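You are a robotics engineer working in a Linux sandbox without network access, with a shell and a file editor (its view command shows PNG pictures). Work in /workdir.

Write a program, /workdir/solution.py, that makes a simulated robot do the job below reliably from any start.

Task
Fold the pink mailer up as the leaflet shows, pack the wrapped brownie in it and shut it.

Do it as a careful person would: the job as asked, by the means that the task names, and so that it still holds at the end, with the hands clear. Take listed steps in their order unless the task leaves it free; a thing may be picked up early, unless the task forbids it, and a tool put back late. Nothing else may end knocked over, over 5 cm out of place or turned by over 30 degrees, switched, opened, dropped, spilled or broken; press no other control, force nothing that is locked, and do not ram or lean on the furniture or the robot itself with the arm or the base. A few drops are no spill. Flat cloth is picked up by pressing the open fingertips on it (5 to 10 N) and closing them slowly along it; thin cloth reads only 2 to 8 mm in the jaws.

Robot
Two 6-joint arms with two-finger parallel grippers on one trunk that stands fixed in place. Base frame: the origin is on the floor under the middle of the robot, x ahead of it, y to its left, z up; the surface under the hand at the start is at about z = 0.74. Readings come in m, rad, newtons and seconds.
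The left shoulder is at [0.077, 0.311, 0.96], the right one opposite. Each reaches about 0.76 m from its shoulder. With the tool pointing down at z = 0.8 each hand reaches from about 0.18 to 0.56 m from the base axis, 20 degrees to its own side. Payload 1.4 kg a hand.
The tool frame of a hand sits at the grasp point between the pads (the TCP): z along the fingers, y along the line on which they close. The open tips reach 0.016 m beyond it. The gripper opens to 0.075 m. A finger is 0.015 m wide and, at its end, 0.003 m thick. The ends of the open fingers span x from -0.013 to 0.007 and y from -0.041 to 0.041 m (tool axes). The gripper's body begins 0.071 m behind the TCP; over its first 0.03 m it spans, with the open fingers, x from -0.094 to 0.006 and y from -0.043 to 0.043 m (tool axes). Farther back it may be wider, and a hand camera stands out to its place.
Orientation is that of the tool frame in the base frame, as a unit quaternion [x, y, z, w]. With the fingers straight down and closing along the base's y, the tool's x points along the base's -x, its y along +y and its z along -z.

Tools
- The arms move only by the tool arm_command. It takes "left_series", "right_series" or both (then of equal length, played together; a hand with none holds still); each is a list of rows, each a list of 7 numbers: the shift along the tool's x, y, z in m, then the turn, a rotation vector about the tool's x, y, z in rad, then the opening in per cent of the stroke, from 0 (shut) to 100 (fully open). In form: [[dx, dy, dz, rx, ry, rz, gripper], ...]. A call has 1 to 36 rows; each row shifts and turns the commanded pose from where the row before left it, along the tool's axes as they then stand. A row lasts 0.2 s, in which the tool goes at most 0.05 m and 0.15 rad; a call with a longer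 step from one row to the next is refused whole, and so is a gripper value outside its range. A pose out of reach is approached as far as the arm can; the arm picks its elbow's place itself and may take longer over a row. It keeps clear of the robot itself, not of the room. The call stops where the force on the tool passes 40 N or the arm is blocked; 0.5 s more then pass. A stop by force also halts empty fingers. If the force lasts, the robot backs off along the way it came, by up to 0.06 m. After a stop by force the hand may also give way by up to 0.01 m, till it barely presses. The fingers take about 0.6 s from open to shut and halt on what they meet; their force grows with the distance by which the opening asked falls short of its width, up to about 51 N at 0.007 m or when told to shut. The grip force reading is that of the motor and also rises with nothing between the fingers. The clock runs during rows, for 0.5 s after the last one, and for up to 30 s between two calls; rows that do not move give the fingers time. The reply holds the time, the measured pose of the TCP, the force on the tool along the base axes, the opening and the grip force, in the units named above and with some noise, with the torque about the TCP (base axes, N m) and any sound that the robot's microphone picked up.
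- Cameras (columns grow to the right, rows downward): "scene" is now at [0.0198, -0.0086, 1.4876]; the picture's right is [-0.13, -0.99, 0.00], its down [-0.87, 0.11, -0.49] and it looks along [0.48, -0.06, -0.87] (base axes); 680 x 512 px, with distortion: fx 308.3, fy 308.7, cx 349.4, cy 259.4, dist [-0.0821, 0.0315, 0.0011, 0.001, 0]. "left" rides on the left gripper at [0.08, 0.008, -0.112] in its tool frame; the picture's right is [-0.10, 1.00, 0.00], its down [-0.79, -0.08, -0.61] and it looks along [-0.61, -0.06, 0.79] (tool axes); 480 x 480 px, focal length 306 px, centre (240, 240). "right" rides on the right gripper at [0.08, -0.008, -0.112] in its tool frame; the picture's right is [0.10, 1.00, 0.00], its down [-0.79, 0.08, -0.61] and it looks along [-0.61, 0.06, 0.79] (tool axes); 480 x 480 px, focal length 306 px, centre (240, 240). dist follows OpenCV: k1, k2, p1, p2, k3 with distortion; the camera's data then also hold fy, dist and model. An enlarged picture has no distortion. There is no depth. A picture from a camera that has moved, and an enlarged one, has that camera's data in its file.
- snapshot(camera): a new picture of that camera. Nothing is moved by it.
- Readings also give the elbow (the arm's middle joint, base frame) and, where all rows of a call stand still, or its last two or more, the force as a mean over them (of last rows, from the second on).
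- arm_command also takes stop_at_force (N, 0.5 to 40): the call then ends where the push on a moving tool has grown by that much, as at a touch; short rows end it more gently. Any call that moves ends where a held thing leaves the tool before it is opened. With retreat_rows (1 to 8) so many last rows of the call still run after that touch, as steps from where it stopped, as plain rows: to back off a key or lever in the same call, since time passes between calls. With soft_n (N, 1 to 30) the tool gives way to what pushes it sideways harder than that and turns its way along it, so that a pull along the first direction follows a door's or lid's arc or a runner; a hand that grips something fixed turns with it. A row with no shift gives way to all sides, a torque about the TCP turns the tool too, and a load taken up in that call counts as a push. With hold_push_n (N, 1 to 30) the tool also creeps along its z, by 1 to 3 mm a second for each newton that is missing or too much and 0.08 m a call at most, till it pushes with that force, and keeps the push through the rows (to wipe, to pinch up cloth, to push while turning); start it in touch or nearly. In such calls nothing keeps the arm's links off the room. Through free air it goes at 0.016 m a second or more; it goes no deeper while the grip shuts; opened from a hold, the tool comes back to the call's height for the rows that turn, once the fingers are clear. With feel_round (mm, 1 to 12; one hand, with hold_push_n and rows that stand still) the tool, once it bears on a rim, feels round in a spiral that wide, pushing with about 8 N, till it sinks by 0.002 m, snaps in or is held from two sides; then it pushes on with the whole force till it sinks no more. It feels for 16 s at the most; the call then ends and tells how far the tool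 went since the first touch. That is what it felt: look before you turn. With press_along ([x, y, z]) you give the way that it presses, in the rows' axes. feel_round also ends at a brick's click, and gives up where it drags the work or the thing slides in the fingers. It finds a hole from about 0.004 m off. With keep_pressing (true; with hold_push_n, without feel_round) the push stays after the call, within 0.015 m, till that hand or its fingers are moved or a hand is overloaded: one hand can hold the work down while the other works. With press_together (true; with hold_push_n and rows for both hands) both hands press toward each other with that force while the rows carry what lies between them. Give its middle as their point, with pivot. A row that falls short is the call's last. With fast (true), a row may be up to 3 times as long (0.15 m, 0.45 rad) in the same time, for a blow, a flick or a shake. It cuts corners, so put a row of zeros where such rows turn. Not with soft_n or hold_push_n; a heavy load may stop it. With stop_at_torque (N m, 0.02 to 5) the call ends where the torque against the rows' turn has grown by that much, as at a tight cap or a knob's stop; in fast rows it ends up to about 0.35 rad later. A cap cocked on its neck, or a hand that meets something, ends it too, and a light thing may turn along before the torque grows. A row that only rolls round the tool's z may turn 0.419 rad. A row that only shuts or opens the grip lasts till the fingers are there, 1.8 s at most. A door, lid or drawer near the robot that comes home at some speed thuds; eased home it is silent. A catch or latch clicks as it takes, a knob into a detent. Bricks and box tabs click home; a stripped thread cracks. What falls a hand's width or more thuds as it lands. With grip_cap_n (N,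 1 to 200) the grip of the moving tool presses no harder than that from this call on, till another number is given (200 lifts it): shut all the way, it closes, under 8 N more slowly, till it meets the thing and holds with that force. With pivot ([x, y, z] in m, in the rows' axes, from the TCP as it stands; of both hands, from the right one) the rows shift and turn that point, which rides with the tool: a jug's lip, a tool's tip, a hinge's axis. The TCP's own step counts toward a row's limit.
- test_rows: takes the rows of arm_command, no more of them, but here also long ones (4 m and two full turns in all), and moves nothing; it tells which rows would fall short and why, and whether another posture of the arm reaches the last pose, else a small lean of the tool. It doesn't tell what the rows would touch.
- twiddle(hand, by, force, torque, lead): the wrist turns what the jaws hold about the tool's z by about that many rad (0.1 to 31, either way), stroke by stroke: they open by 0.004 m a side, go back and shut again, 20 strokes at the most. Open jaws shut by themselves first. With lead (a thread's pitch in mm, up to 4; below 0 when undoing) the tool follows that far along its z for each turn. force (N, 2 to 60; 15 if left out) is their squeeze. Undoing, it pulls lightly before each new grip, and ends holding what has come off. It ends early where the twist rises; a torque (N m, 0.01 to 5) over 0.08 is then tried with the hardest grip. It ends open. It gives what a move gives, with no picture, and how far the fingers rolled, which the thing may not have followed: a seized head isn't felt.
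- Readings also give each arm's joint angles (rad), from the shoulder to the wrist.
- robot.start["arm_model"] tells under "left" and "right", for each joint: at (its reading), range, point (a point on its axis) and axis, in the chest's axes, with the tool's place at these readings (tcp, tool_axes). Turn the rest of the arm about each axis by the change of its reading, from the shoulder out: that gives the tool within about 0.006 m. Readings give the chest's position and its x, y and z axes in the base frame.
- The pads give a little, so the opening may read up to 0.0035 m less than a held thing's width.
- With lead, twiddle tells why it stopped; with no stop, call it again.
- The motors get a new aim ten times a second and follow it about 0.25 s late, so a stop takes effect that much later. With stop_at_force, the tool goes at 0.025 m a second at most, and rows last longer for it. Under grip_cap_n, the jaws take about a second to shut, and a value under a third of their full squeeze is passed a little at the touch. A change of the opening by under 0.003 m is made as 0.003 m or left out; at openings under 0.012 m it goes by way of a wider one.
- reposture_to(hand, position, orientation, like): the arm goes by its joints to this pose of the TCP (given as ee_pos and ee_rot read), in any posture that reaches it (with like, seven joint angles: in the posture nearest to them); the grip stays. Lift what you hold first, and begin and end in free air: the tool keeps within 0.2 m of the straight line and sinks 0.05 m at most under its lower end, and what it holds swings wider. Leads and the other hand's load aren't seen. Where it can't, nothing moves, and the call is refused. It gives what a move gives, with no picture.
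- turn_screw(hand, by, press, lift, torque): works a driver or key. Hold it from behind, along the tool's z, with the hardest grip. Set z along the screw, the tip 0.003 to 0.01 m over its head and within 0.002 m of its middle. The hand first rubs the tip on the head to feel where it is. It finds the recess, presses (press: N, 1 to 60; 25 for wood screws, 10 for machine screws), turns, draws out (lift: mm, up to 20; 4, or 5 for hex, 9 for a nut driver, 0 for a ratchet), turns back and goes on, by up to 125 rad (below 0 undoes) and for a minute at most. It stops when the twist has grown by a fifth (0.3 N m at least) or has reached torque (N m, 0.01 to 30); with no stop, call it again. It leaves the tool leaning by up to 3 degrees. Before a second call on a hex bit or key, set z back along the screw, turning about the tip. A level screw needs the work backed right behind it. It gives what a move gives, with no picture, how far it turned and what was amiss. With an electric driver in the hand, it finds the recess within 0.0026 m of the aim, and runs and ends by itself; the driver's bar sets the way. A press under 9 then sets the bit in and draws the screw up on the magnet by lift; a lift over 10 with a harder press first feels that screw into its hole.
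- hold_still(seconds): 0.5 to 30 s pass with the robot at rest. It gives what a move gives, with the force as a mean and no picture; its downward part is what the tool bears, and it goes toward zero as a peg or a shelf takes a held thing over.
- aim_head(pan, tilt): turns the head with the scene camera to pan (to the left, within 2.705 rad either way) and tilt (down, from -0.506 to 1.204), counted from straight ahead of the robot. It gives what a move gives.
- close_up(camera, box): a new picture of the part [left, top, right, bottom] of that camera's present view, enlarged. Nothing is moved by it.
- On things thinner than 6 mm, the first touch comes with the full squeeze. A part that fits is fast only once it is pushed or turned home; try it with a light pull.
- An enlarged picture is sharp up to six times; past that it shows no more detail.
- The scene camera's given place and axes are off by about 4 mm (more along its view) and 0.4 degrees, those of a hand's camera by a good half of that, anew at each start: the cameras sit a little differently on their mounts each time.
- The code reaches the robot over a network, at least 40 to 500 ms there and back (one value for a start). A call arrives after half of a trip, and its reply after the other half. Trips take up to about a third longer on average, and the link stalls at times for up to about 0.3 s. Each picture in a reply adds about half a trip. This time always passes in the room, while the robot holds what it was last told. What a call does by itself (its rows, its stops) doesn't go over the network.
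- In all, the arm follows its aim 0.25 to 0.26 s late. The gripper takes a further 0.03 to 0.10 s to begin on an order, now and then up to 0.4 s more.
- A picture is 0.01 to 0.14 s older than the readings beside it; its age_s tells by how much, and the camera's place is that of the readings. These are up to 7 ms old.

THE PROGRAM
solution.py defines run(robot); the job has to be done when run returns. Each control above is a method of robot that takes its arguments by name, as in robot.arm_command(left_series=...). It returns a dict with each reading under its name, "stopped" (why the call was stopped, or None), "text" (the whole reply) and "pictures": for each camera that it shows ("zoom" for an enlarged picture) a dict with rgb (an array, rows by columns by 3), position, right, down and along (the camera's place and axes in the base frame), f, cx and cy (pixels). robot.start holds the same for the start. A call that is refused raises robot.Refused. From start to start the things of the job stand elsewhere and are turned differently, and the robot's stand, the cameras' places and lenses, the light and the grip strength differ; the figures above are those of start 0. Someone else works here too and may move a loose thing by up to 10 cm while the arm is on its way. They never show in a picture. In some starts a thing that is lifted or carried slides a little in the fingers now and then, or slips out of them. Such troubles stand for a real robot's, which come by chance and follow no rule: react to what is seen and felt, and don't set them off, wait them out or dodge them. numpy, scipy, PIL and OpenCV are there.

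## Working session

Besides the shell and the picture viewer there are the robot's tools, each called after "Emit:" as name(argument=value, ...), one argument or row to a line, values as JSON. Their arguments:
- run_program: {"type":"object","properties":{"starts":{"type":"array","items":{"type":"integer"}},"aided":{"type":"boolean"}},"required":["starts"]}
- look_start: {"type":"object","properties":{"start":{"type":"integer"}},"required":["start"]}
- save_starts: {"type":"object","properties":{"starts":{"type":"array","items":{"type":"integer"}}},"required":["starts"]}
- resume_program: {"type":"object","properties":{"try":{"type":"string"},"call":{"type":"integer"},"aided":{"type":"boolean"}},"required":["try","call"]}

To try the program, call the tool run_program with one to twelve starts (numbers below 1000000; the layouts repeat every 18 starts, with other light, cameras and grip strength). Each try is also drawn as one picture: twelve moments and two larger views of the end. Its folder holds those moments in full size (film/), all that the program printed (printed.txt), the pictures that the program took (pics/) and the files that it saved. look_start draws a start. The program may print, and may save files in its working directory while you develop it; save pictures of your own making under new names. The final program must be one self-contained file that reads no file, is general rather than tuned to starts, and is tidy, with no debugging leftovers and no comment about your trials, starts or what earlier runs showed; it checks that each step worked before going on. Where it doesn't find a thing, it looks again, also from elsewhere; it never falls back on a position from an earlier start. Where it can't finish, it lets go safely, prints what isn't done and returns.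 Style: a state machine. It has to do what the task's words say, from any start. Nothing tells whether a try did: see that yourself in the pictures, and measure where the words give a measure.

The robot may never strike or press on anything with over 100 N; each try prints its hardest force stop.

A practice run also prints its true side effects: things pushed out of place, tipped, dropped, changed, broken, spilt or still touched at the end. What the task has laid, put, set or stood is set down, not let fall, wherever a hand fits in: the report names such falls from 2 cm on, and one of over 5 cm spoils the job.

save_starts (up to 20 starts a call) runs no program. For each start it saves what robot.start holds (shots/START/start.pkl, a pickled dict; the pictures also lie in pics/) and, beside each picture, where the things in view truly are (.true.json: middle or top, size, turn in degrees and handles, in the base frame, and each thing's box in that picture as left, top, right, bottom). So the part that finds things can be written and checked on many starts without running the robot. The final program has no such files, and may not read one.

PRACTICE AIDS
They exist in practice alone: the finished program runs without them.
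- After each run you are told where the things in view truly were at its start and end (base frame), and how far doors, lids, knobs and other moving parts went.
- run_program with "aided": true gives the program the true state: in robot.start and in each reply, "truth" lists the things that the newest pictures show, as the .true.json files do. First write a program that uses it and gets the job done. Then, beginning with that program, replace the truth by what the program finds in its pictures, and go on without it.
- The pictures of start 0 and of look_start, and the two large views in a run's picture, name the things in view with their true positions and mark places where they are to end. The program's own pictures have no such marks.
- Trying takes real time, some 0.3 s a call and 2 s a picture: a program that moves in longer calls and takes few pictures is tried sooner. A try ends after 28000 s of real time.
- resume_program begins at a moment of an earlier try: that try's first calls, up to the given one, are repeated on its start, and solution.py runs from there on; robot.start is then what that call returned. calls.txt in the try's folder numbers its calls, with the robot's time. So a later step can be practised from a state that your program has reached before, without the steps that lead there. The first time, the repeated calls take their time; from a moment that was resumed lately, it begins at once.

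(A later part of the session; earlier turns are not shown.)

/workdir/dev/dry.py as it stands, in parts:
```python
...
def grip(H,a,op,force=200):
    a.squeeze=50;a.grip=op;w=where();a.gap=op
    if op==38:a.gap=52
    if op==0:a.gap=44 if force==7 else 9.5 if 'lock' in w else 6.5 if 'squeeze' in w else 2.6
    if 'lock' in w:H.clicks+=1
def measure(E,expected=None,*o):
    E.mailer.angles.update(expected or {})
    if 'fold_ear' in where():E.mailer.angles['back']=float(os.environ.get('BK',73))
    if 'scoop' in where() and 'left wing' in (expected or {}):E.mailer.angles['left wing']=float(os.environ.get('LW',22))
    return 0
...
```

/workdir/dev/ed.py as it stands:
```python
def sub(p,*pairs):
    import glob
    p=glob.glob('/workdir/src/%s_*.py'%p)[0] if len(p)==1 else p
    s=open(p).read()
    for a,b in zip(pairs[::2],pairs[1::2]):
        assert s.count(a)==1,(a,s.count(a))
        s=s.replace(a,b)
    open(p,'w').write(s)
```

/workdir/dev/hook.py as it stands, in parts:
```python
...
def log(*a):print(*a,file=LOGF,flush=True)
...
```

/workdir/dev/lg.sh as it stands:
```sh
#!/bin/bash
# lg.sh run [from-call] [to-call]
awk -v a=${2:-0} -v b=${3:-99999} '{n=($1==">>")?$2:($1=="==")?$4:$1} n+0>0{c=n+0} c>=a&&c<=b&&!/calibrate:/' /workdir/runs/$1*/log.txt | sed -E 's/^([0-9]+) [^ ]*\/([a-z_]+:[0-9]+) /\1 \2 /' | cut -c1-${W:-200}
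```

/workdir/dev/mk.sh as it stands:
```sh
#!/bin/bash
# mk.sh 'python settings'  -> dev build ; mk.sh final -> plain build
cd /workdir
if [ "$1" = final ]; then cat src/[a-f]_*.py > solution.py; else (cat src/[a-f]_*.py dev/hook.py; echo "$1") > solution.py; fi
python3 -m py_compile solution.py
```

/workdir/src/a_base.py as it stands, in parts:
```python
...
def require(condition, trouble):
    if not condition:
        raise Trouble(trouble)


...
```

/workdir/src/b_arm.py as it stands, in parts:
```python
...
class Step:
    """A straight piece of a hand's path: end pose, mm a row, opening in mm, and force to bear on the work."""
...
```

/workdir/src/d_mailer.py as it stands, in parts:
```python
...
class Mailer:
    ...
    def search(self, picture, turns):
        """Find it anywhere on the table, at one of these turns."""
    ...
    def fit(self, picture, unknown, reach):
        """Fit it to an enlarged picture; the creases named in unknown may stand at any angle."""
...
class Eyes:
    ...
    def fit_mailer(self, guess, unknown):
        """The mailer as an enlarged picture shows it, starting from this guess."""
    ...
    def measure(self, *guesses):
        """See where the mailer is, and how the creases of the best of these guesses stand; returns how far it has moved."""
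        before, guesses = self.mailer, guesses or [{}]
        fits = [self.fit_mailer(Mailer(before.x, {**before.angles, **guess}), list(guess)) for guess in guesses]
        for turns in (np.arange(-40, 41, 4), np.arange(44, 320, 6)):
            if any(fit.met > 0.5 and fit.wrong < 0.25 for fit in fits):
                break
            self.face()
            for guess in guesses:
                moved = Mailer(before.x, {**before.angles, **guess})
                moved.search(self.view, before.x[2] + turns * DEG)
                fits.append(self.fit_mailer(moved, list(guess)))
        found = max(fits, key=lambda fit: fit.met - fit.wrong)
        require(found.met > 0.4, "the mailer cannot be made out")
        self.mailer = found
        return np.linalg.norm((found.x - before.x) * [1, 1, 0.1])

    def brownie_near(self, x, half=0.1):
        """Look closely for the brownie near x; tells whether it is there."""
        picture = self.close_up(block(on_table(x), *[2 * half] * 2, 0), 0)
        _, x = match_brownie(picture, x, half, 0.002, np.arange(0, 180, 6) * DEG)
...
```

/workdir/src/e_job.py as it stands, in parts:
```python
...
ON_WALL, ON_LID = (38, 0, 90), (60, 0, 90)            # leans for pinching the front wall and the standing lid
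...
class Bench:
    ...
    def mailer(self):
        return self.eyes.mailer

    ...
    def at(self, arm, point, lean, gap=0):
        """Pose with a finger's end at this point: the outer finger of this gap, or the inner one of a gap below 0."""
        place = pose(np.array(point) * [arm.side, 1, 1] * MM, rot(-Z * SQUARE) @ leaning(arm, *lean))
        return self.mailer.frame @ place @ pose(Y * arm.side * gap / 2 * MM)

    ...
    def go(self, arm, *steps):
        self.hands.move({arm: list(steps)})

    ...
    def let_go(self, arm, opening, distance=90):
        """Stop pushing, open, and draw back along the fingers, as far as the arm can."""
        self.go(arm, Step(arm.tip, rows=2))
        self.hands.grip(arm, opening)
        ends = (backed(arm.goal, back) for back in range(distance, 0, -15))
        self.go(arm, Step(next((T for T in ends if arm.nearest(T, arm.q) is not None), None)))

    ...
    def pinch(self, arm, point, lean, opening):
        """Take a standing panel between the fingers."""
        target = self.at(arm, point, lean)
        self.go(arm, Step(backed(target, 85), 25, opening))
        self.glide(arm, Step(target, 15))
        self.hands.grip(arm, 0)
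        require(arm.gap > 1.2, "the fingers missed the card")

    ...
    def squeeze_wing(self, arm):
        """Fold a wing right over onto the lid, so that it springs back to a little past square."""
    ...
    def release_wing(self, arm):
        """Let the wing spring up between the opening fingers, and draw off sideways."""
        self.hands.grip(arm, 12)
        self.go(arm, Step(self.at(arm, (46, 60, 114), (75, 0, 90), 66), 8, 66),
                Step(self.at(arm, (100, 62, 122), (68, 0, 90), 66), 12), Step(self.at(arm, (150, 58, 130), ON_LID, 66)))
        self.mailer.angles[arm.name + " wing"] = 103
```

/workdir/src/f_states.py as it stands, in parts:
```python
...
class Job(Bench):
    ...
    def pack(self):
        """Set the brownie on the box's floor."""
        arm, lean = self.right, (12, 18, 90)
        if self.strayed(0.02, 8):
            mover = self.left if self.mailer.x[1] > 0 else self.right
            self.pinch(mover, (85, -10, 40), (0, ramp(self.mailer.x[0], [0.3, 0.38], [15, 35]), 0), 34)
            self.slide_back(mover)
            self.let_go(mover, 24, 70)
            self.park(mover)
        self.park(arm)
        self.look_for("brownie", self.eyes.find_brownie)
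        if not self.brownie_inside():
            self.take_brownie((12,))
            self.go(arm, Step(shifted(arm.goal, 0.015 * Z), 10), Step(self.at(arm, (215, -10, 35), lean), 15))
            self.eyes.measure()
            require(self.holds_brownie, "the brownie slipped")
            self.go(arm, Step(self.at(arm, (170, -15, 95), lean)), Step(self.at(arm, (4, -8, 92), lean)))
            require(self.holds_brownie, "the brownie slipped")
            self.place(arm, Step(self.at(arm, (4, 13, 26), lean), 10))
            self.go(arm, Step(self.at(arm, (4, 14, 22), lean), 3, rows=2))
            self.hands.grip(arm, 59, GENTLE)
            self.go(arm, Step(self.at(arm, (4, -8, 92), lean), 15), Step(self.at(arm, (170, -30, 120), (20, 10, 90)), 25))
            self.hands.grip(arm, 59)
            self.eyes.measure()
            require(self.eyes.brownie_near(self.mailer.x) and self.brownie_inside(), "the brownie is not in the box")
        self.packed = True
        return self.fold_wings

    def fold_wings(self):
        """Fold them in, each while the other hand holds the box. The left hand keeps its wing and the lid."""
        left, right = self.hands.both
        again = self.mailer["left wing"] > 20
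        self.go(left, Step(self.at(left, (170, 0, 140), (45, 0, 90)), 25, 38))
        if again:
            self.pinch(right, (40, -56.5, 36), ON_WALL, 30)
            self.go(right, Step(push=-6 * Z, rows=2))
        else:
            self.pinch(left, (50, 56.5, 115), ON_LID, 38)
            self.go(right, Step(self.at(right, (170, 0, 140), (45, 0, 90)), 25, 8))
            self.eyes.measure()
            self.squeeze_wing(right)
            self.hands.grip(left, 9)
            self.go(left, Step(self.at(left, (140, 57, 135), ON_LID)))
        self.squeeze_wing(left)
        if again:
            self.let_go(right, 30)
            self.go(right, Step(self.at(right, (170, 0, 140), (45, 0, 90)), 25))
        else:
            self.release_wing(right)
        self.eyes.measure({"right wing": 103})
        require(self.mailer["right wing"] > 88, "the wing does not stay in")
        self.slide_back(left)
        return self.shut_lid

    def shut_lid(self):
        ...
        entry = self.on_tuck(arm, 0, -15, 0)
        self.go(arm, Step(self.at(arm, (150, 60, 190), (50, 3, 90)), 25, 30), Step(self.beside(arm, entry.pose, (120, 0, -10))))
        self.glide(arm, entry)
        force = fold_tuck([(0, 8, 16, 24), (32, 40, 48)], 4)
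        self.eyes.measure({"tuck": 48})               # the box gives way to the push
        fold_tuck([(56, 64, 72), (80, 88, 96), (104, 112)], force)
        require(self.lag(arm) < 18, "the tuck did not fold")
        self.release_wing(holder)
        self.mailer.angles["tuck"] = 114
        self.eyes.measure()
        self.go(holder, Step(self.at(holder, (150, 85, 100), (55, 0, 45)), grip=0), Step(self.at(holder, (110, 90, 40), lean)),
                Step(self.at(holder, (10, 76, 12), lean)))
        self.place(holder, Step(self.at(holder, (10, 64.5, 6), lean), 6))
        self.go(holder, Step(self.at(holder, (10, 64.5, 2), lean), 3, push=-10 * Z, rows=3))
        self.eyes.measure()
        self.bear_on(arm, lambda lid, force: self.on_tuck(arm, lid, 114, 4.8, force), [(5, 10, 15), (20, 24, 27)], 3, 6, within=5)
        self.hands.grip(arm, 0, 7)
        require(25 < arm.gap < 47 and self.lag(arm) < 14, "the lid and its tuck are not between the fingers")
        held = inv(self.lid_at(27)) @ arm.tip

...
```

```bash
cd /workdir && for r in runs/097_* runs/099_* runs/100_*; do echo "$r: $(grep -E '^[0-9]+ pack:' $r/log.txt | grep -B2 -m1 ' g59\| g58\| g60' | sed -E 's/^[0-9]+ pack:[0-9]+ //' | tr '\n' '|' | cut -c1-230)"; done; echo;  for r in runs/097_* runs/099_* runs/100_*; do echo "$r: $(grep -E 'set_brownie|take_brownie.* g5' $r/log.txt | grep -oE 'brownie\([^)]*\)|g5[0-9]:[0-9]+' | uniq | tr '\n' ' '| cut -c1-230)"; done
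```

```text
runs/097_start25: R(2,13,26) m(-2,-0,-0) g52:6 |R(3,13,22) m(-1,-1,0) g52:6 brownie(397,-4,766,-94,17) |R(3,15,23) m(-1,1,1) g59 brownie(400,-4,757,-94,0) |
runs/097_start27: R(4,12,24) m(0,-1,-2) g52:6 |R(4,12,23) m(0,-2,1) g52:6 |R(2,14,24) m(-2,0,2) g59 brownie(382,3,757,-104,0) |
runs/097_start28: R(4,12,26) m(0,-1,-0) g52:6 |R(5,11,21) m(1,-3,-1) g52:5 brownie(398,-12,765,86,17) |R(3,15,22) m(-1,1,0) g59 brownie(401,-12,757,86,0) |
runs/097_start29: R(2,13,26) m(-2,0,-0) g52:4 |R(1,15,25) m(-3,1,3) g52:3 brownie(413,-12,767,86,18) |R(0,16,26) m(-4,2,4) g59 brownie(414,-12,757,85,0) |
runs/099_start19: R(4,12,24) m(-0,-1,-2) g52:7 brownie(404,0,766,86,17) |R(4,12,22) m(0,-2,-0) g52:7 brownie(406,0,764,86,17) |R(3,16,24) m(-1,2,2) g59 brownie(408,0,757,87,0) |
runs/099_start24: R(4,12,26) m(-0,-1,-0) g52:7 |R(4,12,23) m(-0,-2,1) g52:8 brownie(397,-1,769,87,18) |R(3,15,24) m(-1,1,2) g59 brownie(400,-1,757,86,0) |
runs/099_start30: R(4,12,25) m(0,-1,-1) g52:6 |R(4,13,24) m(-0,-1,2) g52:6 brownie(405,1,766,86,18) |R(2,16,25) m(-2,2,3) g59 brownie(406,1,757,85,0) |
runs/099_start33: R(3,12,26) m(-1,-1,-0) g52:5 |R(3,13,23) m(-1,-1,1) g52:5 |R(0,16,24) m(-4,2,2) g59 brownie(390,-7,757,-101,0) |
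runs/099_start35: R(4,12,26) m(-0,-1,0) g52:6 brownie(406,-8,769,87,17) |R(4,12,22) m(0,-2,-0) g52:6 brownie(406,-8,765,87,17) |R(0,16,25) m(-4,2,3) g59 brownie(409,-7,757,85,0) |
runs/100_start21: R(4,12,25) m(-0,-1,-1) g52:7 brownie(396,-1,770,-93,18) |R(4,11,23) m(0,-3,1) g52:7 brownie(395,-2,768,-93,18) |R(2,13,23) m(-2,-1,1) g59 brownie(397,-1,757,-94,0) |
runs/100_start22: R(5,11,25) m(1,-2,-1) g52:5 |R(4,12,23) m(0,-2,1) g52:6 brownie(402,4,769,86,17) |R(4,11,23) m(0,-3,1) g59 brownie(404,4,757,85,0) |
runs/100_start23: R(3,12,26) m(-1,-1,-0) g52:6 |R(3,13,24) m(-1,-1,2) g52:6 brownie(405,11,769,-94,18) |R(2,13,24) m(-2,-1,2) g59 brownie(408,11,757,-95,0) |
runs/100_start26: R(3,12,25) m(-1,-1,-1) g52:7 |R(3,13,23) m(-1,-1,1) g52:6 brownie(409,2,767,87,17) |R(-1,16,25) m(-5,2,3) g59 brownie(412,2,757,87,0) |
runs/100_start36: R(4,12,25) m(0,-1,-1) g52:6 |R(2,14,26) m(-2,0,4) g52:6 brownie(409,-4,772,-93,18) |R(1,16,26) m(-3,2,4) g59 brownie(410,-4,757,-94,0) |
runs/100_start38: R(3,12,26) m(-1,-1,0) g52:6 |R(3,12,24) m(-1,-2,2) g52:7 brownie(398,-3,769,87,17) |R(1,14,25) m(-3,-0,3) g59 brownie(400,-3,757,86,0) |

runs/097_start25: g52:6 brownie(541,-212,754,-9,0) g52:6 brownie(514,-227,764,-89,1) g52:6 brownie(515,-228,758,-90,0) g52:6 brownie(517,-228,756,-91,0) brownie(517,-228,754,-91,0) g52:6 
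runs/097_start27: g52:6 brownie(359,-108,754,-122,0) g52:5 brownie(521,-194,766,-91,1) g52:6 brownie(518,-194,757,-90,0) g52:6 g52:5 brownie(520,-195,759,-90,0) g52:5 brownie(518,-195,754,-90,0) g52:6 brownie(527,-195,754,-96,0) 
runs/097_start28: g53:7 brownie(493,-56,754,178,0) g53:7 brownie(514,-232,765,88,1) g53:7 brownie(514,-232,756,87,1) g53:7 g53:8 brownie(515,-232,760,87,0) g53:7 g53:6 brownie(512,-233,754,87,0) g52:7 brownie(510,-232,754,87,0) g52:5 brownie(464,-2
runs/097_start29: g52:6 brownie(374,-161,754,58,0) g52:5 brownie(529,-242,771,89,2) g52:5 brownie(523,-243,757,90,0) g52:5 brownie(519,-243,754,90,1) g52:6 brownie(529,-242,763,90,1) g52:5 brownie(525,-242,759,90,0) g52:5 brownie(525,-242,754,90,0)
runs/099_start19: g52:4 brownie(389,-104,754,154,0) g52:5 brownie(523,-223,764,90,1) g52:4 brownie(525,-221,754,90,0) g52:5 brownie(522,-221,754,90,1) g52:4 brownie(525,-222,754,90,0) g52:7 brownie(522,-222,754,90,0) 
runs/099_start24: g52:6 brownie(518,-227,762,90,0) g52:6 brownie(516,-226,755,90,1) g52:6 g52:7 
runs/099_start30: g52:6 brownie(283,-191,754,101,0) g52:6 brownie(509,-195,770,90,1) g52:6 brownie(505,-198,759,90,1) g52:7 g52:6 brownie(512,-197,764,90,0) g52:7 brownie(507,-199,760,89,1) g52:6 brownie(511,-198,760,90,0) brownie(511,-198,754,90,0
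runs/099_start33: g52:5 brownie(459,-103,754,-78,0) g52:5 brownie(519,-205,771,-90,1) g52:5 brownie(516,-206,762,-90,0) g52:5 brownie(515,-206,758,-90,1) brownie(516,-206,754,-91,0) g52:5 brownie(514,-205,754,-91,0) 
runs/099_start35: g52:5 brownie(529,-110,754,173,0) g52:6 brownie(524,-230,763,90,1) g52:5 brownie(524,-229,756,89,1) g52:6 g52:5 brownie(522,-230,756,90,1) g52:5 brownie(525,-230,755,90,1) g52:6 brownie(523,-230,754,89,0) 
runs/100_start21: g52:5 brownie(415,-151,754,-140,0) g52:5 brownie(498,-200,771,-91,2) g52:5 brownie(494,-202,760,-89,1) g52:5 brownie(493,-203,757,-90,1) g52:5 brownie(499,-201,762,-90,1) g52:5 brownie(494,-203,758,-90,1) g52:5 brownie(494,-203,75
runs/100_start22: g52:5 brownie(370,-176,754,26,0) g52:6 brownie(517,-202,767,90,1) g52:5 brownie(514,-202,755,91,1) g52:6 brownie(515,-202,758,90,1) g52:6 g52:5 brownie(517,-203,754,90,0) g52:6 brownie(522,-204,754,85,0) 
runs/100_start23: g52:6 brownie(446,-249,754,-179,0) g52:5 brownie(517,-217,768,-91,1) g52:5 brownie(517,-217,760,-90,1) g52:6 brownie(514,-218,756,-90,1) g52:4 brownie(517,-217,759,-90,1) g52:5 brownie(514,-218,757,-90,1) g52:5 brownie(519,-217,75
runs/100_start26: g52:5 brownie(331,-67,754,96,0) g52:5 brownie(533,-223,767,90,1) g52:5 brownie(528,-224,758,90,0) g52:5 brownie(525,-225,758,90,1) g52:5 brownie(527,-225,758,90,0) g52:5 brownie(527,-225,754,90,0) g52:6 
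runs/100_start36: g52:4 g52:5 brownie(537,-234,764,-89,0) g52:4 brownie(538,-233,756,-90,0) g52:4 g52:5 g52:4 brownie(539,-233,754,-89,0) g52:6 brownie(534,-233,754,-90,0) 
runs/100_start38: g52:5 brownie(448,-243,754,140,0) g52:5 brownie(550,-267,767,91,1) g52:5 brownie(547,-267,758,90,1) g52:5 g52:4 g52:5 brownie(547,-267,754,90,0) g52:6 brownie(543,-267,754,90,0) 
```

```bash
cd /workdir; ls runs/100_start36 | head -20; ls runs/100_start36/pics | head; grep -rl "dent" runs/*/printed.txt runs/*/calls.txt 2>/dev/null | head -3
```

```text
calls.txt
film
film.png
log.txt
pics
printed.txt
s0004.jpg
s0005.jpg
s0020.jpg
s0041.jpg
s0046.jpg
s0051.jpg
s0053.jpg
s0092.jpg
s0096.jpg
s0103.jpg
s0108.jpg
s0119.jpg
s0123.jpg
s0132.jpg
000_left.json
000_left.png
000_right.json
000_right.png
000_scene.json
000_scene.png
003_scene.json
003_scene.png
004_zoom.json
004_zoom.png
```

```bash
cd /workdir && grep -m2 "take_brownie.* g5" runs/100_start36/log.txt | cut -c1-150; cat > solution.py <<'E'
def run(robot):
    r = robot.arm_command(right_series=[[0, 0, 0, 0, 0, 0, 50]] * 8, grip_cap_n=12)
    print(r["right_finger_gap"], r["right_finger_force"])
    r = robot.arm_command(right_series=[[0, 0, 0, 0, 0, 0, 100]] * 6)
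    r = robot.arm_command(right_series=[[0, 0, -0.02, 0, 0, 0, 100]] * 4)
E
```

```text
29 clear_brownie:1421/take_brownie:1282 R(262,-127,12) m(-2,1,1) g52:4 
303 pack:1665/take_brownie:1282 R(231,138,7) m(-0,0,-4) g52:6 brownie(534,-233,754,-90,0) 
```

Emit:
resume_program(
  try="100_start36",
  call=28,
  aided=true,
)

```text
start 36: the program ran to its end; ended at 68 s after 3 calls; force stops 0; side effects: none; picture: runs/101_start36/film.png
truly, at the start (base frame, m): pink mailer middle [0.442, 0.072, 0.741], turned -61.0 degrees; wrapped brownie middle [0.462, -0.224, 0.754], turned -48.0 degrees; pink mailer inside top [0.445, 0.074, 0.743], turned -61.0 degrees; pink mailer left inner wall middle [0.354, 0.231, 0.741], turned to 0.0 degrees (shut 90.0, open 0.0); pink mailer left wall top middle [0.37, 0.203, 0.741], turned to 0.0 degrees (shut 90.0, open 0.0); pink mailer left outer wall middle [0.385, 0.175, 0.741], turned to -0.0 degrees (shut 90.0, open 0.0); pink mailer left back ear middle [0.463, 0.209, 0.741], turned to 0.0 degrees (shut 90.0, open 0.0); pink mailer left front ear middle [0.315, 0.128, 0.741], turned to -0.0 degrees (shut 90.0, open 0.0); pink mailer left lid wing middle [0.544, 0.24, 0.741], turned to 0.0 degrees (shut 90.0, open 0.0)
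truly, at the end (base frame, m): pink mailer middle [0.442, 0.072, 0.741], turned -61.0 degrees; wrapped brownie middle [0.463, -0.223, 0.754], turned -48.0 degrees; pink mailer inside top [0.445, 0.074, 0.743], turned -61.0 degrees; pink mailer right inner wall middle [0.529, -0.087, 0.741], turned to 0.0 degrees (shut 90.0, open 0.0); pink mailer right front ear middle [0.421, -0.065, 0.741], turned to -0.0 degrees (shut 90.0, open 0.0); pink mailer right wall top middle [0.514, -0.059, 0.741], turned to 0.0 degrees (shut 90.0, open 0.0); pink mailer right outer wall middle [0.498, -0.031, 0.741], turned to -0.0 degrees (shut 90.0, open 0.0); pink mailer left inner wall middle [0.354, 0.231, 0.741], turned to 0.0 degrees (shut 90.0, open 0.0); pink mailer left wall top middle [0.37, 0.203, 0.741], turned to 0.0 degrees (shut 90.0, open 0.0); pink mailer front wall middle [0.367, 0.031, 0.741], turned to 0.0 degrees (shut 90.0, open 0.0); pink mailer right back ear middle [0.568, 0.016, 0.741], turned to 0.0 degrees (shut 90.0, open 0.0); pink mailer left outer wall middle [0.385, 0.175, 0.741], turned to -0.0 degrees (shut 90.0, open 0.0); pink mailer left front ear middle [0.315, 0.128, 0.741], turned to -0.0 degrees (shut 90.0, open 0.0); pink mailer left back ear middle [0.463, 0.209, 0.741], turned to 0.0 degrees (shut 90.0, open 0.0); pink mailer back wall middle [0.517, 0.113, 0.741], turned to -0.0 degrees (shut 90.0, open 0.0); pink mailer right lid wing middle [0.638, 0.068, 0.741], turned to 0.0 degrees (shut 90.0, open 0.0)
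truly, parts that move: pink mailer left inner wall turns from 90 (shut) to 0 (open) degrees: 0 at the start, 0 to 0 on the way, 0 at the end; pink mailer left wall top turns from 90 (shut) to 0 (open) degrees: 0 at the start, 0 to 0 on the way, 0 at the end; pink mailer left outer wall turns from 90 (shut) to 0 (open) degrees: -0 at the start, -0 to -0 on the way, -0 at the end; pink mailer left back ear turns from 90 (shut) to 0 (open) degrees: 0 at the start, 0 to 0 on the way, 0 at the end; pink mailer left front ear turns from 90 (shut) to 0 (open) degrees: -0 at the start, -0 to -0 on the way, -0 at the end; pink mailer left lid wing turns from 90 (shut) to 0 (open) degrees: 0 at the start, 0 to 0 on the way, 0 at the end; pink mailer right front ear turns from 90 (shut) to 0 (open) degrees: -0 at the start, -0 to -0 on the way, -0 at the end; pink mailer front wall turns from 90 (shut) to 0 (open) degrees: 0 at the start, 0 to 0 on the way, 0 at the end
0.0521 15.1
```

```bash
cd /workdir && cat > solution.py <<'E'
def run(robot):
    r = robot.arm_command(right_series=[[0, 0, 0, 0, 0, 0, 0]] * 8, grip_cap_n=200)
    print(r["right_finger_gap"], r["right_finger_force"])
    r = robot.arm_command(right_series=[[0, 0, 0, 0, 0, 0, 100]] * 6)
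    r = robot.arm_command(right_series=[[0, 0, -0.02, 0, 0, 0, 100]] * 4)
E
```

```text
(no output)
```

Emit:
resume_program(
  try="100_start36",
  call=28,
  aided=true,
)

```text
start 36: the program ran to its end; ended at 66 s after 3 calls; force stops 0; side effects: none; picture: runs/102_start36/film.png
truly, at the start (base frame, m): pink mailer middle [0.442, 0.072, 0.741], turned -61.0 degrees; wrapped brownie middle [0.462, -0.224, 0.754], turned -48.0 degrees; pink mailer inside top [0.445, 0.074, 0.743], turned -61.0 degrees; pink mailer left inner wall middle [0.354, 0.231, 0.741], turned to 0.0 degrees (shut 90.0, open 0.0); pink mailer left wall top middle [0.37, 0.203, 0.741], turned to 0.0 degrees (shut 90.0, open 0.0); pink mailer left outer wall middle [0.385, 0.175, 0.741], turned to -0.0 degrees (shut 90.0, open 0.0); pink mailer left back ear middle [0.463, 0.209, 0.741], turned to 0.0 degrees (shut 90.0, open 0.0); pink mailer left front ear middle [0.315, 0.128, 0.741], turned to -0.0 degrees (shut 90.0, open 0.0); pink mailer left lid wing middle [0.544, 0.24, 0.741], turned to 0.0 degrees (shut 90.0, open 0.0)
truly, at the end (base frame, m): pink mailer middle [0.442, 0.072, 0.741], turned -61.0 degrees; wrapped brownie middle [0.462, -0.224, 0.754], turned -48.0 degrees; pink mailer inside top [0.445, 0.074, 0.743], turned -61.0 degrees; pink mailer right inner wall middle [0.529, -0.087, 0.741], turned to 0.0 degrees (shut 90.0, open 0.0); pink mailer right front ear middle [0.421, -0.065, 0.741], turned to -0.0 degrees (shut 90.0, open 0.0); pink mailer right wall top middle [0.514, -0.059, 0.741], turned to 0.0 degrees (shut 90.0, open 0.0); pink mailer right outer wall middle [0.498, -0.031, 0.741], turned to -0.0 degrees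 (shut 90.0, open 0.0); pink mailer left inner wall middle [0.354, 0.231, 0.741], turned to 0.0 degrees (shut 90.0, open 0.0); pink mailer left wall top middle [0.37, 0.203, 0.741], turned to 0.0 degrees (shut 90.0, open 0.0); pink mailer front wall middle [0.367, 0.031, 0.741], turned to 0.0 degrees (shut 90.0, open 0.0); pink mailer right back ear middle [0.568, 0.016, 0.741], turned to 0.0 degrees (shut 90.0, open 0.0); pink mailer left outer wall middle [0.385, 0.175, 0.741], turned to -0.0 degrees (shut 90.0, open 0.0); pink mailer left front ear middle [0.315, 0.128, 0.741], turned to -0.0 degrees (shut 90.0, open 0.0); pink mailer left back ear middle [0.463, 0.209, 0.741], turned to 0.0 degrees (shut 90.0, open 0.0); pink mailer back wall middle [0.517, 0.113, 0.741], turned to -0.0 degrees (shut 90.0, open 0.0); pink mailer right lid wing middle [0.638, 0.068, 0.741], turned to 0.0 degrees (shut 90.0, open 0.0)
truly, parts that move: pink mailer left inner wall turns from 90 (shut) to 0 (open) degrees: 0 at the start, 0 to 0 on the way, 0 at the end; pink mailer left wall top turns from 90 (shut) to 0 (open) degrees: 0 at the start, 0 to 0 on the way, 0 at the end; pink mailer left outer wall turns from 90 (shut) to 0 (open) degrees: -0 at the start, -0 to -0 on the way, -0 at the end; pink mailer left back ear turns from 90 (shut) to 0 (open) degrees: 0 at the start, 0 to 0 on the way, 0 at the end; pink mailer left front ear turns from 90 (shut) to 0 (open) degrees: -0 at the start, -0 to -0 on the way, -0 at the end; pink mailer left lid wing turns from 90 (shut) to 0 (open) degrees: 0 at the start, 0 to 0 on the way, 0 at the end; pink mailer right inner wall turns from 90 (shut) to 0 (open) degrees: 0 at the start, 0 to 0 on the way, 0 at the end; pink mailer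 right front ear turns from 90 (shut) to 0 (open) degrees: -0 at the start, -0 to -0 on the way, -0 at the end
0.0517 51.1
```

```bash
cd /workdir && python3 - <<'E'
exec(open('dev/ed.py').read())
sub('e','''        self.go(arm, Step(self.at(arm, (46, 60, 114), (75, 0, 90), 66), 8, 66),
                Step(self.at(arm, (100, 62, 122), (68, 0, 90), 66), 12), Step(self.at(arm, (150, 58, 130), ON_LID, 66)))
''','''        self.go(arm, Step(self.at(arm, (46, 60, 114), (75, 0, 90), 73), 8, 73), Step(rows=3),
                Step(self.at(arm, (100, 62, 122), (68, 0, 90), 73), 12), Step(self.at(arm, (150, 58, 130), ON_LID, 73)))
''')
sub('f','''        if again:
            self.pinch(right, (40, -56.5, 36), ON_WALL, 30)
            self.go(right, Step(push=-6 * Z, rows=2))
        else:
            self.pinch(left, (50, 56.5, 115), ON_LID, 38)
            self.go(right, Step(self.at(right, (170, 0, 140), (45, 0, 90)), 25, 8))
            self.eyes.measure()
            self.squeeze_wing(right)
            self.hands.grip(left, 9)
            self.go(left, Step(self.at(left, (140, 57, 135), ON_LID)))
        self.squeeze_wing(left)
        if again:
            self.let_go(right, 30)
            self.go(right, Step(self.at(right, (170, 0, 140), (45, 0, 90)), 25))
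        else:
            self.release_wing(right)
''','''        if by_wall:
            self.pinch(left, (40, -56.5, 36), ON_WALL, 30)
            self.go(left, Step(push=-6 * Z, rows=2))
        else:
            self.pinch(left, (50, 56.5, 115), ON_LID, 38)
        self.go(right, Step(self.at(right, (170, 0, 140), (45, 0, 90)), 25, 8))
        self.eyes.measure()
        self.squeeze_wing(right)
        if by_wall:
            self.let_go(left, 30)
            self.go(left, Step(self.at(left, (170, 0, 140), (45, 0, 90)), 25))
        else:
            self.hands.grip(left, 9)
            self.go(left, Step(self.at(left, (140, 57, 135), ON_LID)))
        self.squeeze_wing(left)
        self.release_wing(right)
''','''        again = self.mailer["left wing"] > 20
''','''        by_wall = self.mailer["left wing"] > 20       # a wing that is already bent bars the way to the lid
''','''        require(self.mailer["right wing"] > 88, "the wing does not stay in")
''','''        require(self.mailer["right wing"] > 82, "the right wing does not stay in")
''','''        self.mailer.angles["tuck"] = 114
        self.eyes.measure()
''','''        self.mailer.angles["tuck"] = 114
        self.eyes.measure({"left wing": 103})
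        require(self.mailer["left wing"] > 80, "the left wing does not stay in")
''','''Step(self.at(arm, (4, 14, 22), lean), 3, rows=2))''','''Step(self.at(arm, (4, 14, 18), lean), 3), Step(rows=2))''')
sub('d','''        require(found.met > 0.4, "the mailer cannot be made out")
        self.mailer = found
        return np.linalg.norm((found.x - before.x) * [1, 1, 0.1])
''','''        require(found.met > 0.4, "the mailer cannot be made out")
        distance = np.linalg.norm((found.x - before.x) * [1, 1, 0.1])
        if distance > 0.012 and guesses[0]:           # creases are read well only from a good first guess of its place
            found = max(found, self.fit_mailer(found, list(guesses[0])), key=lambda fit: fit.met - fit.wrong)
        self.mailer = found
        return distance
''')
E
dev/mk.sh 'MAXSET=3'; OMP_NUM_THREADS=1 timeout 500 python3 dev/dry.py 0 2>&1 | grep -i "wing\|shut\|trouble\|pack" | tail; grep -n "recover\|reopen" runs/096_start0/log.txt | head -5; grep "==" runs/097_start27/log.txt | tail -5
```

```text
  TROUBLE the lid cannot be made out [('check_shut', 1756), ('measure_lid', 1037), ('require', 27)]
2:== recover call 369 t 960.3
3:370 recover:1749/free_hands:1730/let_go:973 L(-100,97,45) m(-0,-1,2) g0 box(411,-5,741,-87,0) brownie(429,-2,757,-91,0) front=91 back=91? lid=52 tuck=56 RFE=90? RBE=90? RW=103 RO=90 RT=84? RI=95? LFE=90? LBE=90? LW=103 LO=90 LT=82 LI=97
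4:371 recover:1749/free_hands:1730/let_go:974 L(-100,97,46) m(-0,-1,3) g18 
5:372 recover:1749/free_hands:1730/let_go:976 L(-165,103,87) m(-0,3,-2) g18 
6:373 recover:1749/free_hands:1731/park:986 L(-337,-112,193) m(1,1,3) g18 
== shut_lid call 341 t 908.8
== recover call 366 t 951.2
== fold_wings call 380 t 1002.6
== shut_lid call 397 t 1046.8
== check_shut call 429 t 1124.1
```

Emit:
resume_program(
  try="097_start27",
  call=380,
  aided=true,
)

```text
start 27: the program ran to its end; ended at 1196 s after 69 calls; force stops 0; side effects: none; picture: runs/103_start27/film.png
truly, at the start (base frame, m): pink mailer middle [0.4, 0.116, 0.741], turned -62.0 degrees; wrapped brownie middle [0.362, -0.11, 0.754], turned -123.0 degrees; pink mailer inside top [0.404, 0.118, 0.743], turned -62.0 degrees; pink mailer left outer wall middle [0.345, 0.22, 0.741], turned to -0.0 degrees (shut 90.0, open 0.0); pink mailer left wall top middle [0.33, 0.249, 0.741], turned to 0.0 degrees (shut 90.0, open 0.0); pink mailer left front ear middle [0.274, 0.174, 0.741], turned to -0.0 degrees (shut 90.0, open 0.0); pink mailer right front ear middle [0.377, -0.02, 0.741], turned to -0.0 degrees (shut 90.0, open 0.0); pink mailer left inner wall middle [0.315, 0.277, 0.741], turned to 0.0 degrees (shut 90.0, open 0.0); pink mailer left back ear middle [0.423, 0.253, 0.741], turned to 0.0 degrees (shut 90.0, open 0.0); pink mailer front wall middle [0.325, 0.077, 0.741], turned to 0.0 degrees (shut 90.0, open 0.0); pink mailer back wall middle [0.476, 0.156, 0.741], turned to -0.0 degrees (shut 90.0, open 0.0); pink mailer right wall top middle [0.47, -0.016, 0.741], turned to 0.0 degrees (shut 90.0, open 0.0); pink mailer right outer wall middle [0.455, 0.012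, 0.741], turned to -0.0 degrees (shut 90.0, open 0.0); pink mailer right inner wall middle [0.484, -0.045, 0.741], turned to 0.0 degrees (shut 90.0, open 0.0); pink mailer left lid wing middle [0.505, 0.283, 0.741], turned to 0.0 degrees (shut 90.0, open 0.0); pink mailer lid middle [0.55, 0.195, 0.741], turned to -0.0 degrees (shut 90.0, open 0.0)
truly, at the end (base frame, m): pink mailer middle [0.402, -0.005, 0.741], turned -87.0 degrees; pink mailer right wall top middle [0.406, -0.091, 0.8], turned to 83.7 degrees (shut 90.0, open 0.0); pink mailer left wall top middle [0.398, 0.08, 0.8], turned to 84.8 degrees (shut 90.0, open 0.0); pink mailer right front ear middle [0.374, -0.092, 0.769], turned to 89.5 degrees (shut 90.0, open 0.0); pink mailer left front ear middle [0.366, 0.078, 0.769], turned to 89.5 degrees (shut 90.0, open 0.0); pink mailer right outer wall middle [0.406, -0.094, 0.771], turned to 89.5 degrees (shut 90.0, open 0.0); pink mailer left outer wall middle [0.398, 0.083, 0.771], turned to 89.5 degrees (shut 90.0, open 0.0); pink mailer right inner wall middle [0.406, -0.087, 0.772], turned to 95.6 degrees (shut 90.0, open 0.0); pink mailer left inner wall middle [0.398, 0.076, 0.772], turned to 94.4 degrees (shut 90.0, open 0.0); pink mailer right lid wing middle [0.406, -0.077, 0.776], turned to 103.1 degrees (shut 90.0, open 0.0); pink mailer left lid wing middle [0.399, 0.067, 0.776], turned to 103.2 degrees (shut 90.0, open 0.0); pink mailer front wall middle [0.345, -0.008, 0.77], turned to 89.4 degrees (shut 90.0, open 0.0); pink mailer tuck flap middle [0.348, -0.008, 0.769], turned to 88.0 degrees (shut 90.0, open 0.0); pink mailer lid middle [0.403, -0.005, 0.797], turned to 91.5 degrees (shut 90.0, open 0.0); pink mailer back wall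 middle [0.458, -0.003, 0.771], turned to 90.9 degrees (shut 90.0, open 0.0)
truly, parts that move: pink mailer left outer wall turns from 90 (shut) to 0 (open) degrees: -0 at the start, -0 to 89.5 on the way, 89.5 at the end; pink mailer left wall top turns from 90 (shut) to 0 (open) degrees: 0 at the start, 0 to 84.8 on the way, 84.8 at the end; pink mailer left front ear turns from 90 (shut) to 0 (open) degrees: -0 at the start, -0 to 89.5 on the way, 89.5 at the end; pink mailer right front ear turns from 90 (shut) to 0 (open) degrees: -0 at the start, -0 to 89.5 on the way, 89.5 at the end; pink mailer left inner wall turns from 90 (shut) to 0 (open) degrees: 0 at the start, 0 to 94.7 on the way, 94.4 at the end; pink mailer left back ear turns from 90 (shut) to 0 (open) degrees: 0 at the start, 0 to 89.5 on the way, 89.5 at the end; pink mailer front wall turns from 90 (shut) to 0 (open) degrees: 0 at the start, 0 to 89.8 on the way, 89.4 at the end; pink mailer back wall turns from 90 (shut) to 0 (open) degrees: -0 at the start, -0 to 91.3 on the way, 90.9 at the end
The brownie is packed and the mailer is shut.
fold_wing@380 shut_lid@406 check_shu@442 449
```

```bash
cd /workdir && W=175 dev/lg.sh 103_start27 380 425
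```

```text
== fold_wings call 380 t 1002.6
381 fold_wings:1688 L(-174,-1,139) m(-4,-1,-1) g37 box(380,-19,741,-73,0) brownie(408,-11,757,-73,0) front=90 back=90 lid=2 tuck=69 RFE=90? RBE=90? RW=103 RO=90? RT=84 RI=96 L
382 pinch:1050 L(-93,-60,102) m(-1,-3,-1) g30 
383 pinch:1051 L(-40,-56,36) m(-0,1,-0) g30 
384 pinch:1052 L(-39,-56,36) m(1,1,0) g3:54 box(382,-19,742,-73,0) brownie(410,-11,757,-73,0) 
385 fold_wings:1691 L(-39,-56,35) m(1,0,-1) g3:54 F6.0/7 
386 fold_wings:1694 R(173,3,137) m(3,3,-3) g7 
387 SEE fold_wings:1695/measure:846 [383.  -17.7 -73.6] err[2.  1.3 0.4] met0.84 wr0.01 
388 squeeze_wing:1349 R(146,67,130) m(1,-5,-0) g7 
389 squeeze_wing:1350 R(116,72,114) m(1,-0,-1) g4 
390 squeeze_wing:1352 R(74,43,119) m(-5,-1,4) g51 F2.1/5 box(380,-19,741,-74,0) brownie(408,-11,757,-74,0) 
391 squeeze_wing:1353 R(50,55,114) m(5,3,-1) g12 F0.0/14 lid=-1 RW=162
392 squeeze_wing:1354 R(50,55,114) m(4,3,-1) g5:54 F0.0/12 lid=1 RW=172
393 let_go:992 L(-39,-57,36) m(1,2,1) g3:54 
394 let_go:993 L(-39,-58,37) m(1,0,1) g30 box(380,-15,742,-76,0) brownie(408,-8,757,-75,0) 
395 let_go:995 L(-89,-56,111) m(7,2,5) g30 
396 fold_wings:1699 L(-170,1,139) m(0,1,-1) g30 
397 squeeze_wing:1349 L(-145,70,129) m(0,-2,-1) g7 box(381,-13,742,-76,0) brownie(409,-6,757,-76,0) 
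398 squeeze_wing:1350 L(-115,72,115) m(-1,-0,0) g5 
399 squeeze_wing:1352 L(-73,46,122) m(5,1,7) g50 F2.1/6 
400 squeeze_wing:1353 L(-46,53,114) m(-1,1,-1) g12 F0.0/9 box(379,-14,741,-75,0) brownie(407,-7,757,-75,0) LW=167
401 squeeze_wing:1354 L(-46,54,114) m(-1,1,-1) g7:33 F0.0/8 LW=172
402 release_wing:1360 R(47,56,114) m(2,4,-1) g12 F0.0/3 box(380,-18,742,-72,0) brownie(408,-9,757,-72,0) RW=162
403 release_wing:1361 R(149,21,130) m(-1,-1,0) g73 RW=104
404 SEE fold_wings:1705/measure:846 [381.9 -17.4 -71.8] err[1.9 1.6 0.2] met0.79 wr0.03 RW104/104
405 slide_back:1139 L(-35,81,113) m(3,3,-0) g6:31 F0.0/9 box(394,-5,741,-88,0) brownie(422,-4,757,-88,0) 
406 SEE 07/slide_back:1141/measure:846 [396.   -3.5 -88.1] err[ 2.   1.5 -0.1] met0.64 wr0.03 LI101/94
== shut_lid call 406 t 1077.0
407 shut_lid:1719 R(102,96,201) m(-3,5,2) g30 
408 shut_lid:1720 R(-14,92,210) m(1,1,1) g30 
409 bear_on:1309 R(-17,46,202) m(-2,-18,-9) g36 F4.0/17 L(-45,54,113) m(-0,4,-0) g6:30 F2.7/9 
410 bear_on:1309 R(-14,41,193) m(1,-12,-6) g44 F2.0/12 L(-45,55,113) m(0,5,-1) g6:30 F2.0/6 
411 SEE shut_lid:1722/measure:846 [397.4  -1.8 -87.9] err[3.4 2.2 0.1] met0.64 wr0.03 tuck68/68 LI101/94
412 bear_on:1309 R(-16,47,185) m(-0,-3,1) g50 F0.6/5 L(-43,54,113) m(0,5,-0) g6:30 F0.9/7 brownie(424,-3,757,-88,0) tuck=72
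413 bear_on:1309 R(-17,45,174) m(-0,-1,5) g50 F0.7/6 L(-43,53,113) m(0,5,-0) g6:30 tuck=88
414 bear_on:1318 R(-17,45,168) m(-0,-1,-1) g50 F1.5/6 tuck=97
415 bear_on:1309 R(-18,40,161) m(-2,-1,3) g39 F1.3/6 L(-43,53,114) m(0,5,1) g6:30 box(394,-3,741,-88,0) tuck=108
416 bear_on:1318 R(-18,40,161) m(-2,-1,2) g39 F2.1/5 
417 bear_on:1318 R(-18,41,160) m(-2,-0,1) g39 F2.9/7 tuck=110
418 release_wing:1360 L(-42,52,113) m(1,4,-1) g12 box(394,-3,743,-88,1) LW=164
419 release_wing:1361 L(-146,24,132) m(4,3,2) g73 box(399,-5,742,-87,0) brownie(427,-3,757,-87,0) LW=104
420 SEE shut_lid:1727/measure:846 [403.1  -3.  -87.5] err[ 4.1  2.  -0.5] met0.64 wr0.01 LW103/104 LI101/94
421 shut_lid:1729 L(-8,73,12) m(2,-3,-0) g0 
422 shut_lid:1731 L(-10,66,6) m(-0,2,0) g0 
423 shut_lid:1731 L(-11,65,6) m(-1,1,-0) g0 
424 shut_lid:1731 L(-11,65,6) m(-1,1,-0) g0 
425 shut_lid:1732 L(-12,64,-2) m(-2,-0,-4) g0 F10.0/14 
```

```bash
cd /workdir && cat > dev/marg.py <<'E'
import sys,re,glob,numpy as np
for pat in sys.argv[1:]:
  for f in sorted(glob.glob('runs/%s*/log.txt'%pat)):
    L=open(f).read().split('\n');st=None;S={}
    for l in L:
        if l.startswith('=='):st=l.split()[1];S.setdefault(st,[])
        elif st:S[st].append(l)
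    g=lambda s,p:[l for l in S.get(s,[]) if re.search(p,l)]
    def see(s,key):return ','.join(m for l in g(s,' SEE ') for m in re.findall(' '+key+r'(-?\d+(?:/-?\d+)?)',l))
    met=[float(re.search(r'met([\d.]+)',l)[1]) for l in L if ' SEE ' in l and 'measure_lid' not in l and 'recover' not in l]
    cal=[l for l in L if l.startswith('CAL')]
    def roll(s):
        r=g(s,r'^\d+ [^ ]*roll_side:\d+ [LR]\(')
        lag=[int(np.linalg.norm(eval(re.search(r' m(\([^)]*\))',l)[1]))) for l in r[-3:]]
        n=len(g(s,r'lock_side.* F1[01]\.\d'));return '%s x%d'%(lag,n)
    print(f.split('/')[1],'cal',re.findall(r'\((\d+), arr',cal[-1]) if cal else '','LW',see('lift_wing','LW'),'bk',see('lift_lid','back').split(',')[-1],see('raise_back','back').split(',')[-1],
      'RFE',see('bend_front','RFE'),'fr',see('bend_front','front'),'set',see('set_back','back'),'R',roll('fold_right_side'),'LW',see('flatten_wing','LW'),'L',roll('fold_left_side'),'met%.2f'%min(met))
E
python3 dev/marg.py 094 097 099 100
```

```text
094_start13 cal ['9', '9'] LW 19/19 bk 28/26 90/89 RFE 16/17,19/19 fr 24/26 set 84/83,3/89,1/92,86/84,88/88,88/88 R [5, 7, 3] x2 LW 22/20,-1/-3 L [1, 9, 6] x1 met0.60
094_start14 cal ['9', '9'] LW 17/17 bk 22/25 89/89 RFE 18/18,19/20 fr 26/24 set 89/89,89/89 R [5, 7, 3] x2 LW 19/18,5/4,-2/-3 L [3, 6, 4] x2 met0.70
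094_start16 cal ['9', '9'] LW 9/9 bk 28/25 90/89 RFE 17/18,20/19 fr 23/25 set 85/85,89/90,90/90 R [3, 8, 5] x2 LW 12/10,-1/-2 L [3, 7, 5] x2 met0.68
097_start25 cal ['9', '9'] LW 23/24 bk 23/22 89/89 RFE 18/18,15/20 fr 19/25 set 88/88,88/88 R [3, 6, 2] x2 LW 26/24,0/-1 L [2, 6, 8] x2 met0.67
097_start27 cal ['9', '8'] LW 24/24 bk 25/24 90/90 RFE 18/19,18/20,20/20 fr 36/23,22/23 set 86/86,85/86 R [2, 6, 3] x2 LW 26/25,3/1,-3/-4 L [2, 8, 7] x1 met0.18
097_start28 cal ['9', '9'] LW 22/22 bk 26/26 90/90 RFE 18/19,19/21 fr 30/30 set 89/90,89/90 R [3, 3, 4] x2 LW 23/21,-1/-2 L [3, 4, 6] x2 met0.69
097_start29 cal ['8', '9'] LW 8/9,26/27 bk 26/25 90/90 RFE 15/17,18/19 fr 28/28 set 89/90,90/90 R [4, 8, 4] x2 LW 28/26,-2/-4 L [3, 7, 6] x2 met0.70
099_start19 cal ['9', '9'] LW 6/6,26/27 bk 27/26 89/89 RFE 18/20,15/21 fr 25/24 set 88/89,88/89 R [3, 4, 2] x2 LW 29/27,3/2,-2/-4 L [3, 5, 4] x2 met0.60
099_start24 cal ['9', '9'] LW 16/17 bk 27/26 90/89 RFE 18/17,18/19,18/19 fr 36/23,24/23 set 87/88,87/88 R [3, 2, 6] x2 LW 18/16,1/-1 L [3, 6, 4] x2 met0.15
099_start30 cal ['9', '9'] LW 20/21 bk 24/24 89/89 RFE 16/17,18/19 fr 26/25 set 87/87,87/87 R [4, 3, 0] x1 LW 21/20,2/1 L [2, 4, 5] x2 met0.68
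099_start33 cal ['9', '7'] LW 23/23 bk 24/24 90/89 RFE 18/17,18/18,19/18 fr 41/26,24/26 set 87/87,87/87 R [3, 6, 3] x2 LW 26/24,-0/-2 L [4, 8, 6] x2 met0.15
099_start35 cal ['9', '9'] LW 14/15 bk 27/26 89/89 RFE 18/20,18/21 fr 27/26 set 85/86,88/89,88/89 R [4, 6, 2] x2 LW 17/15,-1/-2 L [3, 4, 5] x2 met0.59
100_start21 cal ['9', '9'] LW 15/16 bk 27/26 89/88 RFE 18/19,20/20 fr 27/27 set 85/85,88/88,88/88 R [2, 6, 5] x2 LW 19/17,-2/-3 L [3, 8, 8] x2 met0.57
100_start22 cal ['9', '9'] LW 14/15 bk 29/27 90/89 RFE 17/19,20/20 fr 23/25 set 85/86,87/88,88/88 R [3, 4, 6] x2 LW 17/16,-1/-2 L [3, 7, 6] x2 met0.68
100_start23 cal ['9', '9'] LW 16/16 bk 25/26 89/89 RFE 22/21,20/22 fr 26/24 set 86/86,89/89,88/89 R [2, 6, 1] x2 LW 17/16,-1/-3 L [2, 5, 4] x2 met0.70
100_start26 cal ['9', '9'] LW 12/13 bk 29/26 90/89 RFE 15/19,18/20 fr 25/25 set 89/90,89/90 R [3, 7, 4] x2 LW 15/14,-1/-2 L [2, 8, 4] x2 met0.63
100_start36 cal ['9', '9'] LW 20/21 bk 26/25 89/89 RFE 18/19,18/21,19/21 fr 36/21,22/21 set 86/87,86/87 R [2, 7, 2] x1 LW 22/20,-1/-3 L [3, 5, 6] x2 met0.13
100_start38 cal ['9', '9'] LW 16/17 bk 27/25 90/89 RFE 15/16,28/18,17/18 fr 33/23,13/23 set 87/88,87/88 R [5, 7, 3] x2 LW 19/18,0/-1 L [3, 5, 5] x2 met0.16
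```

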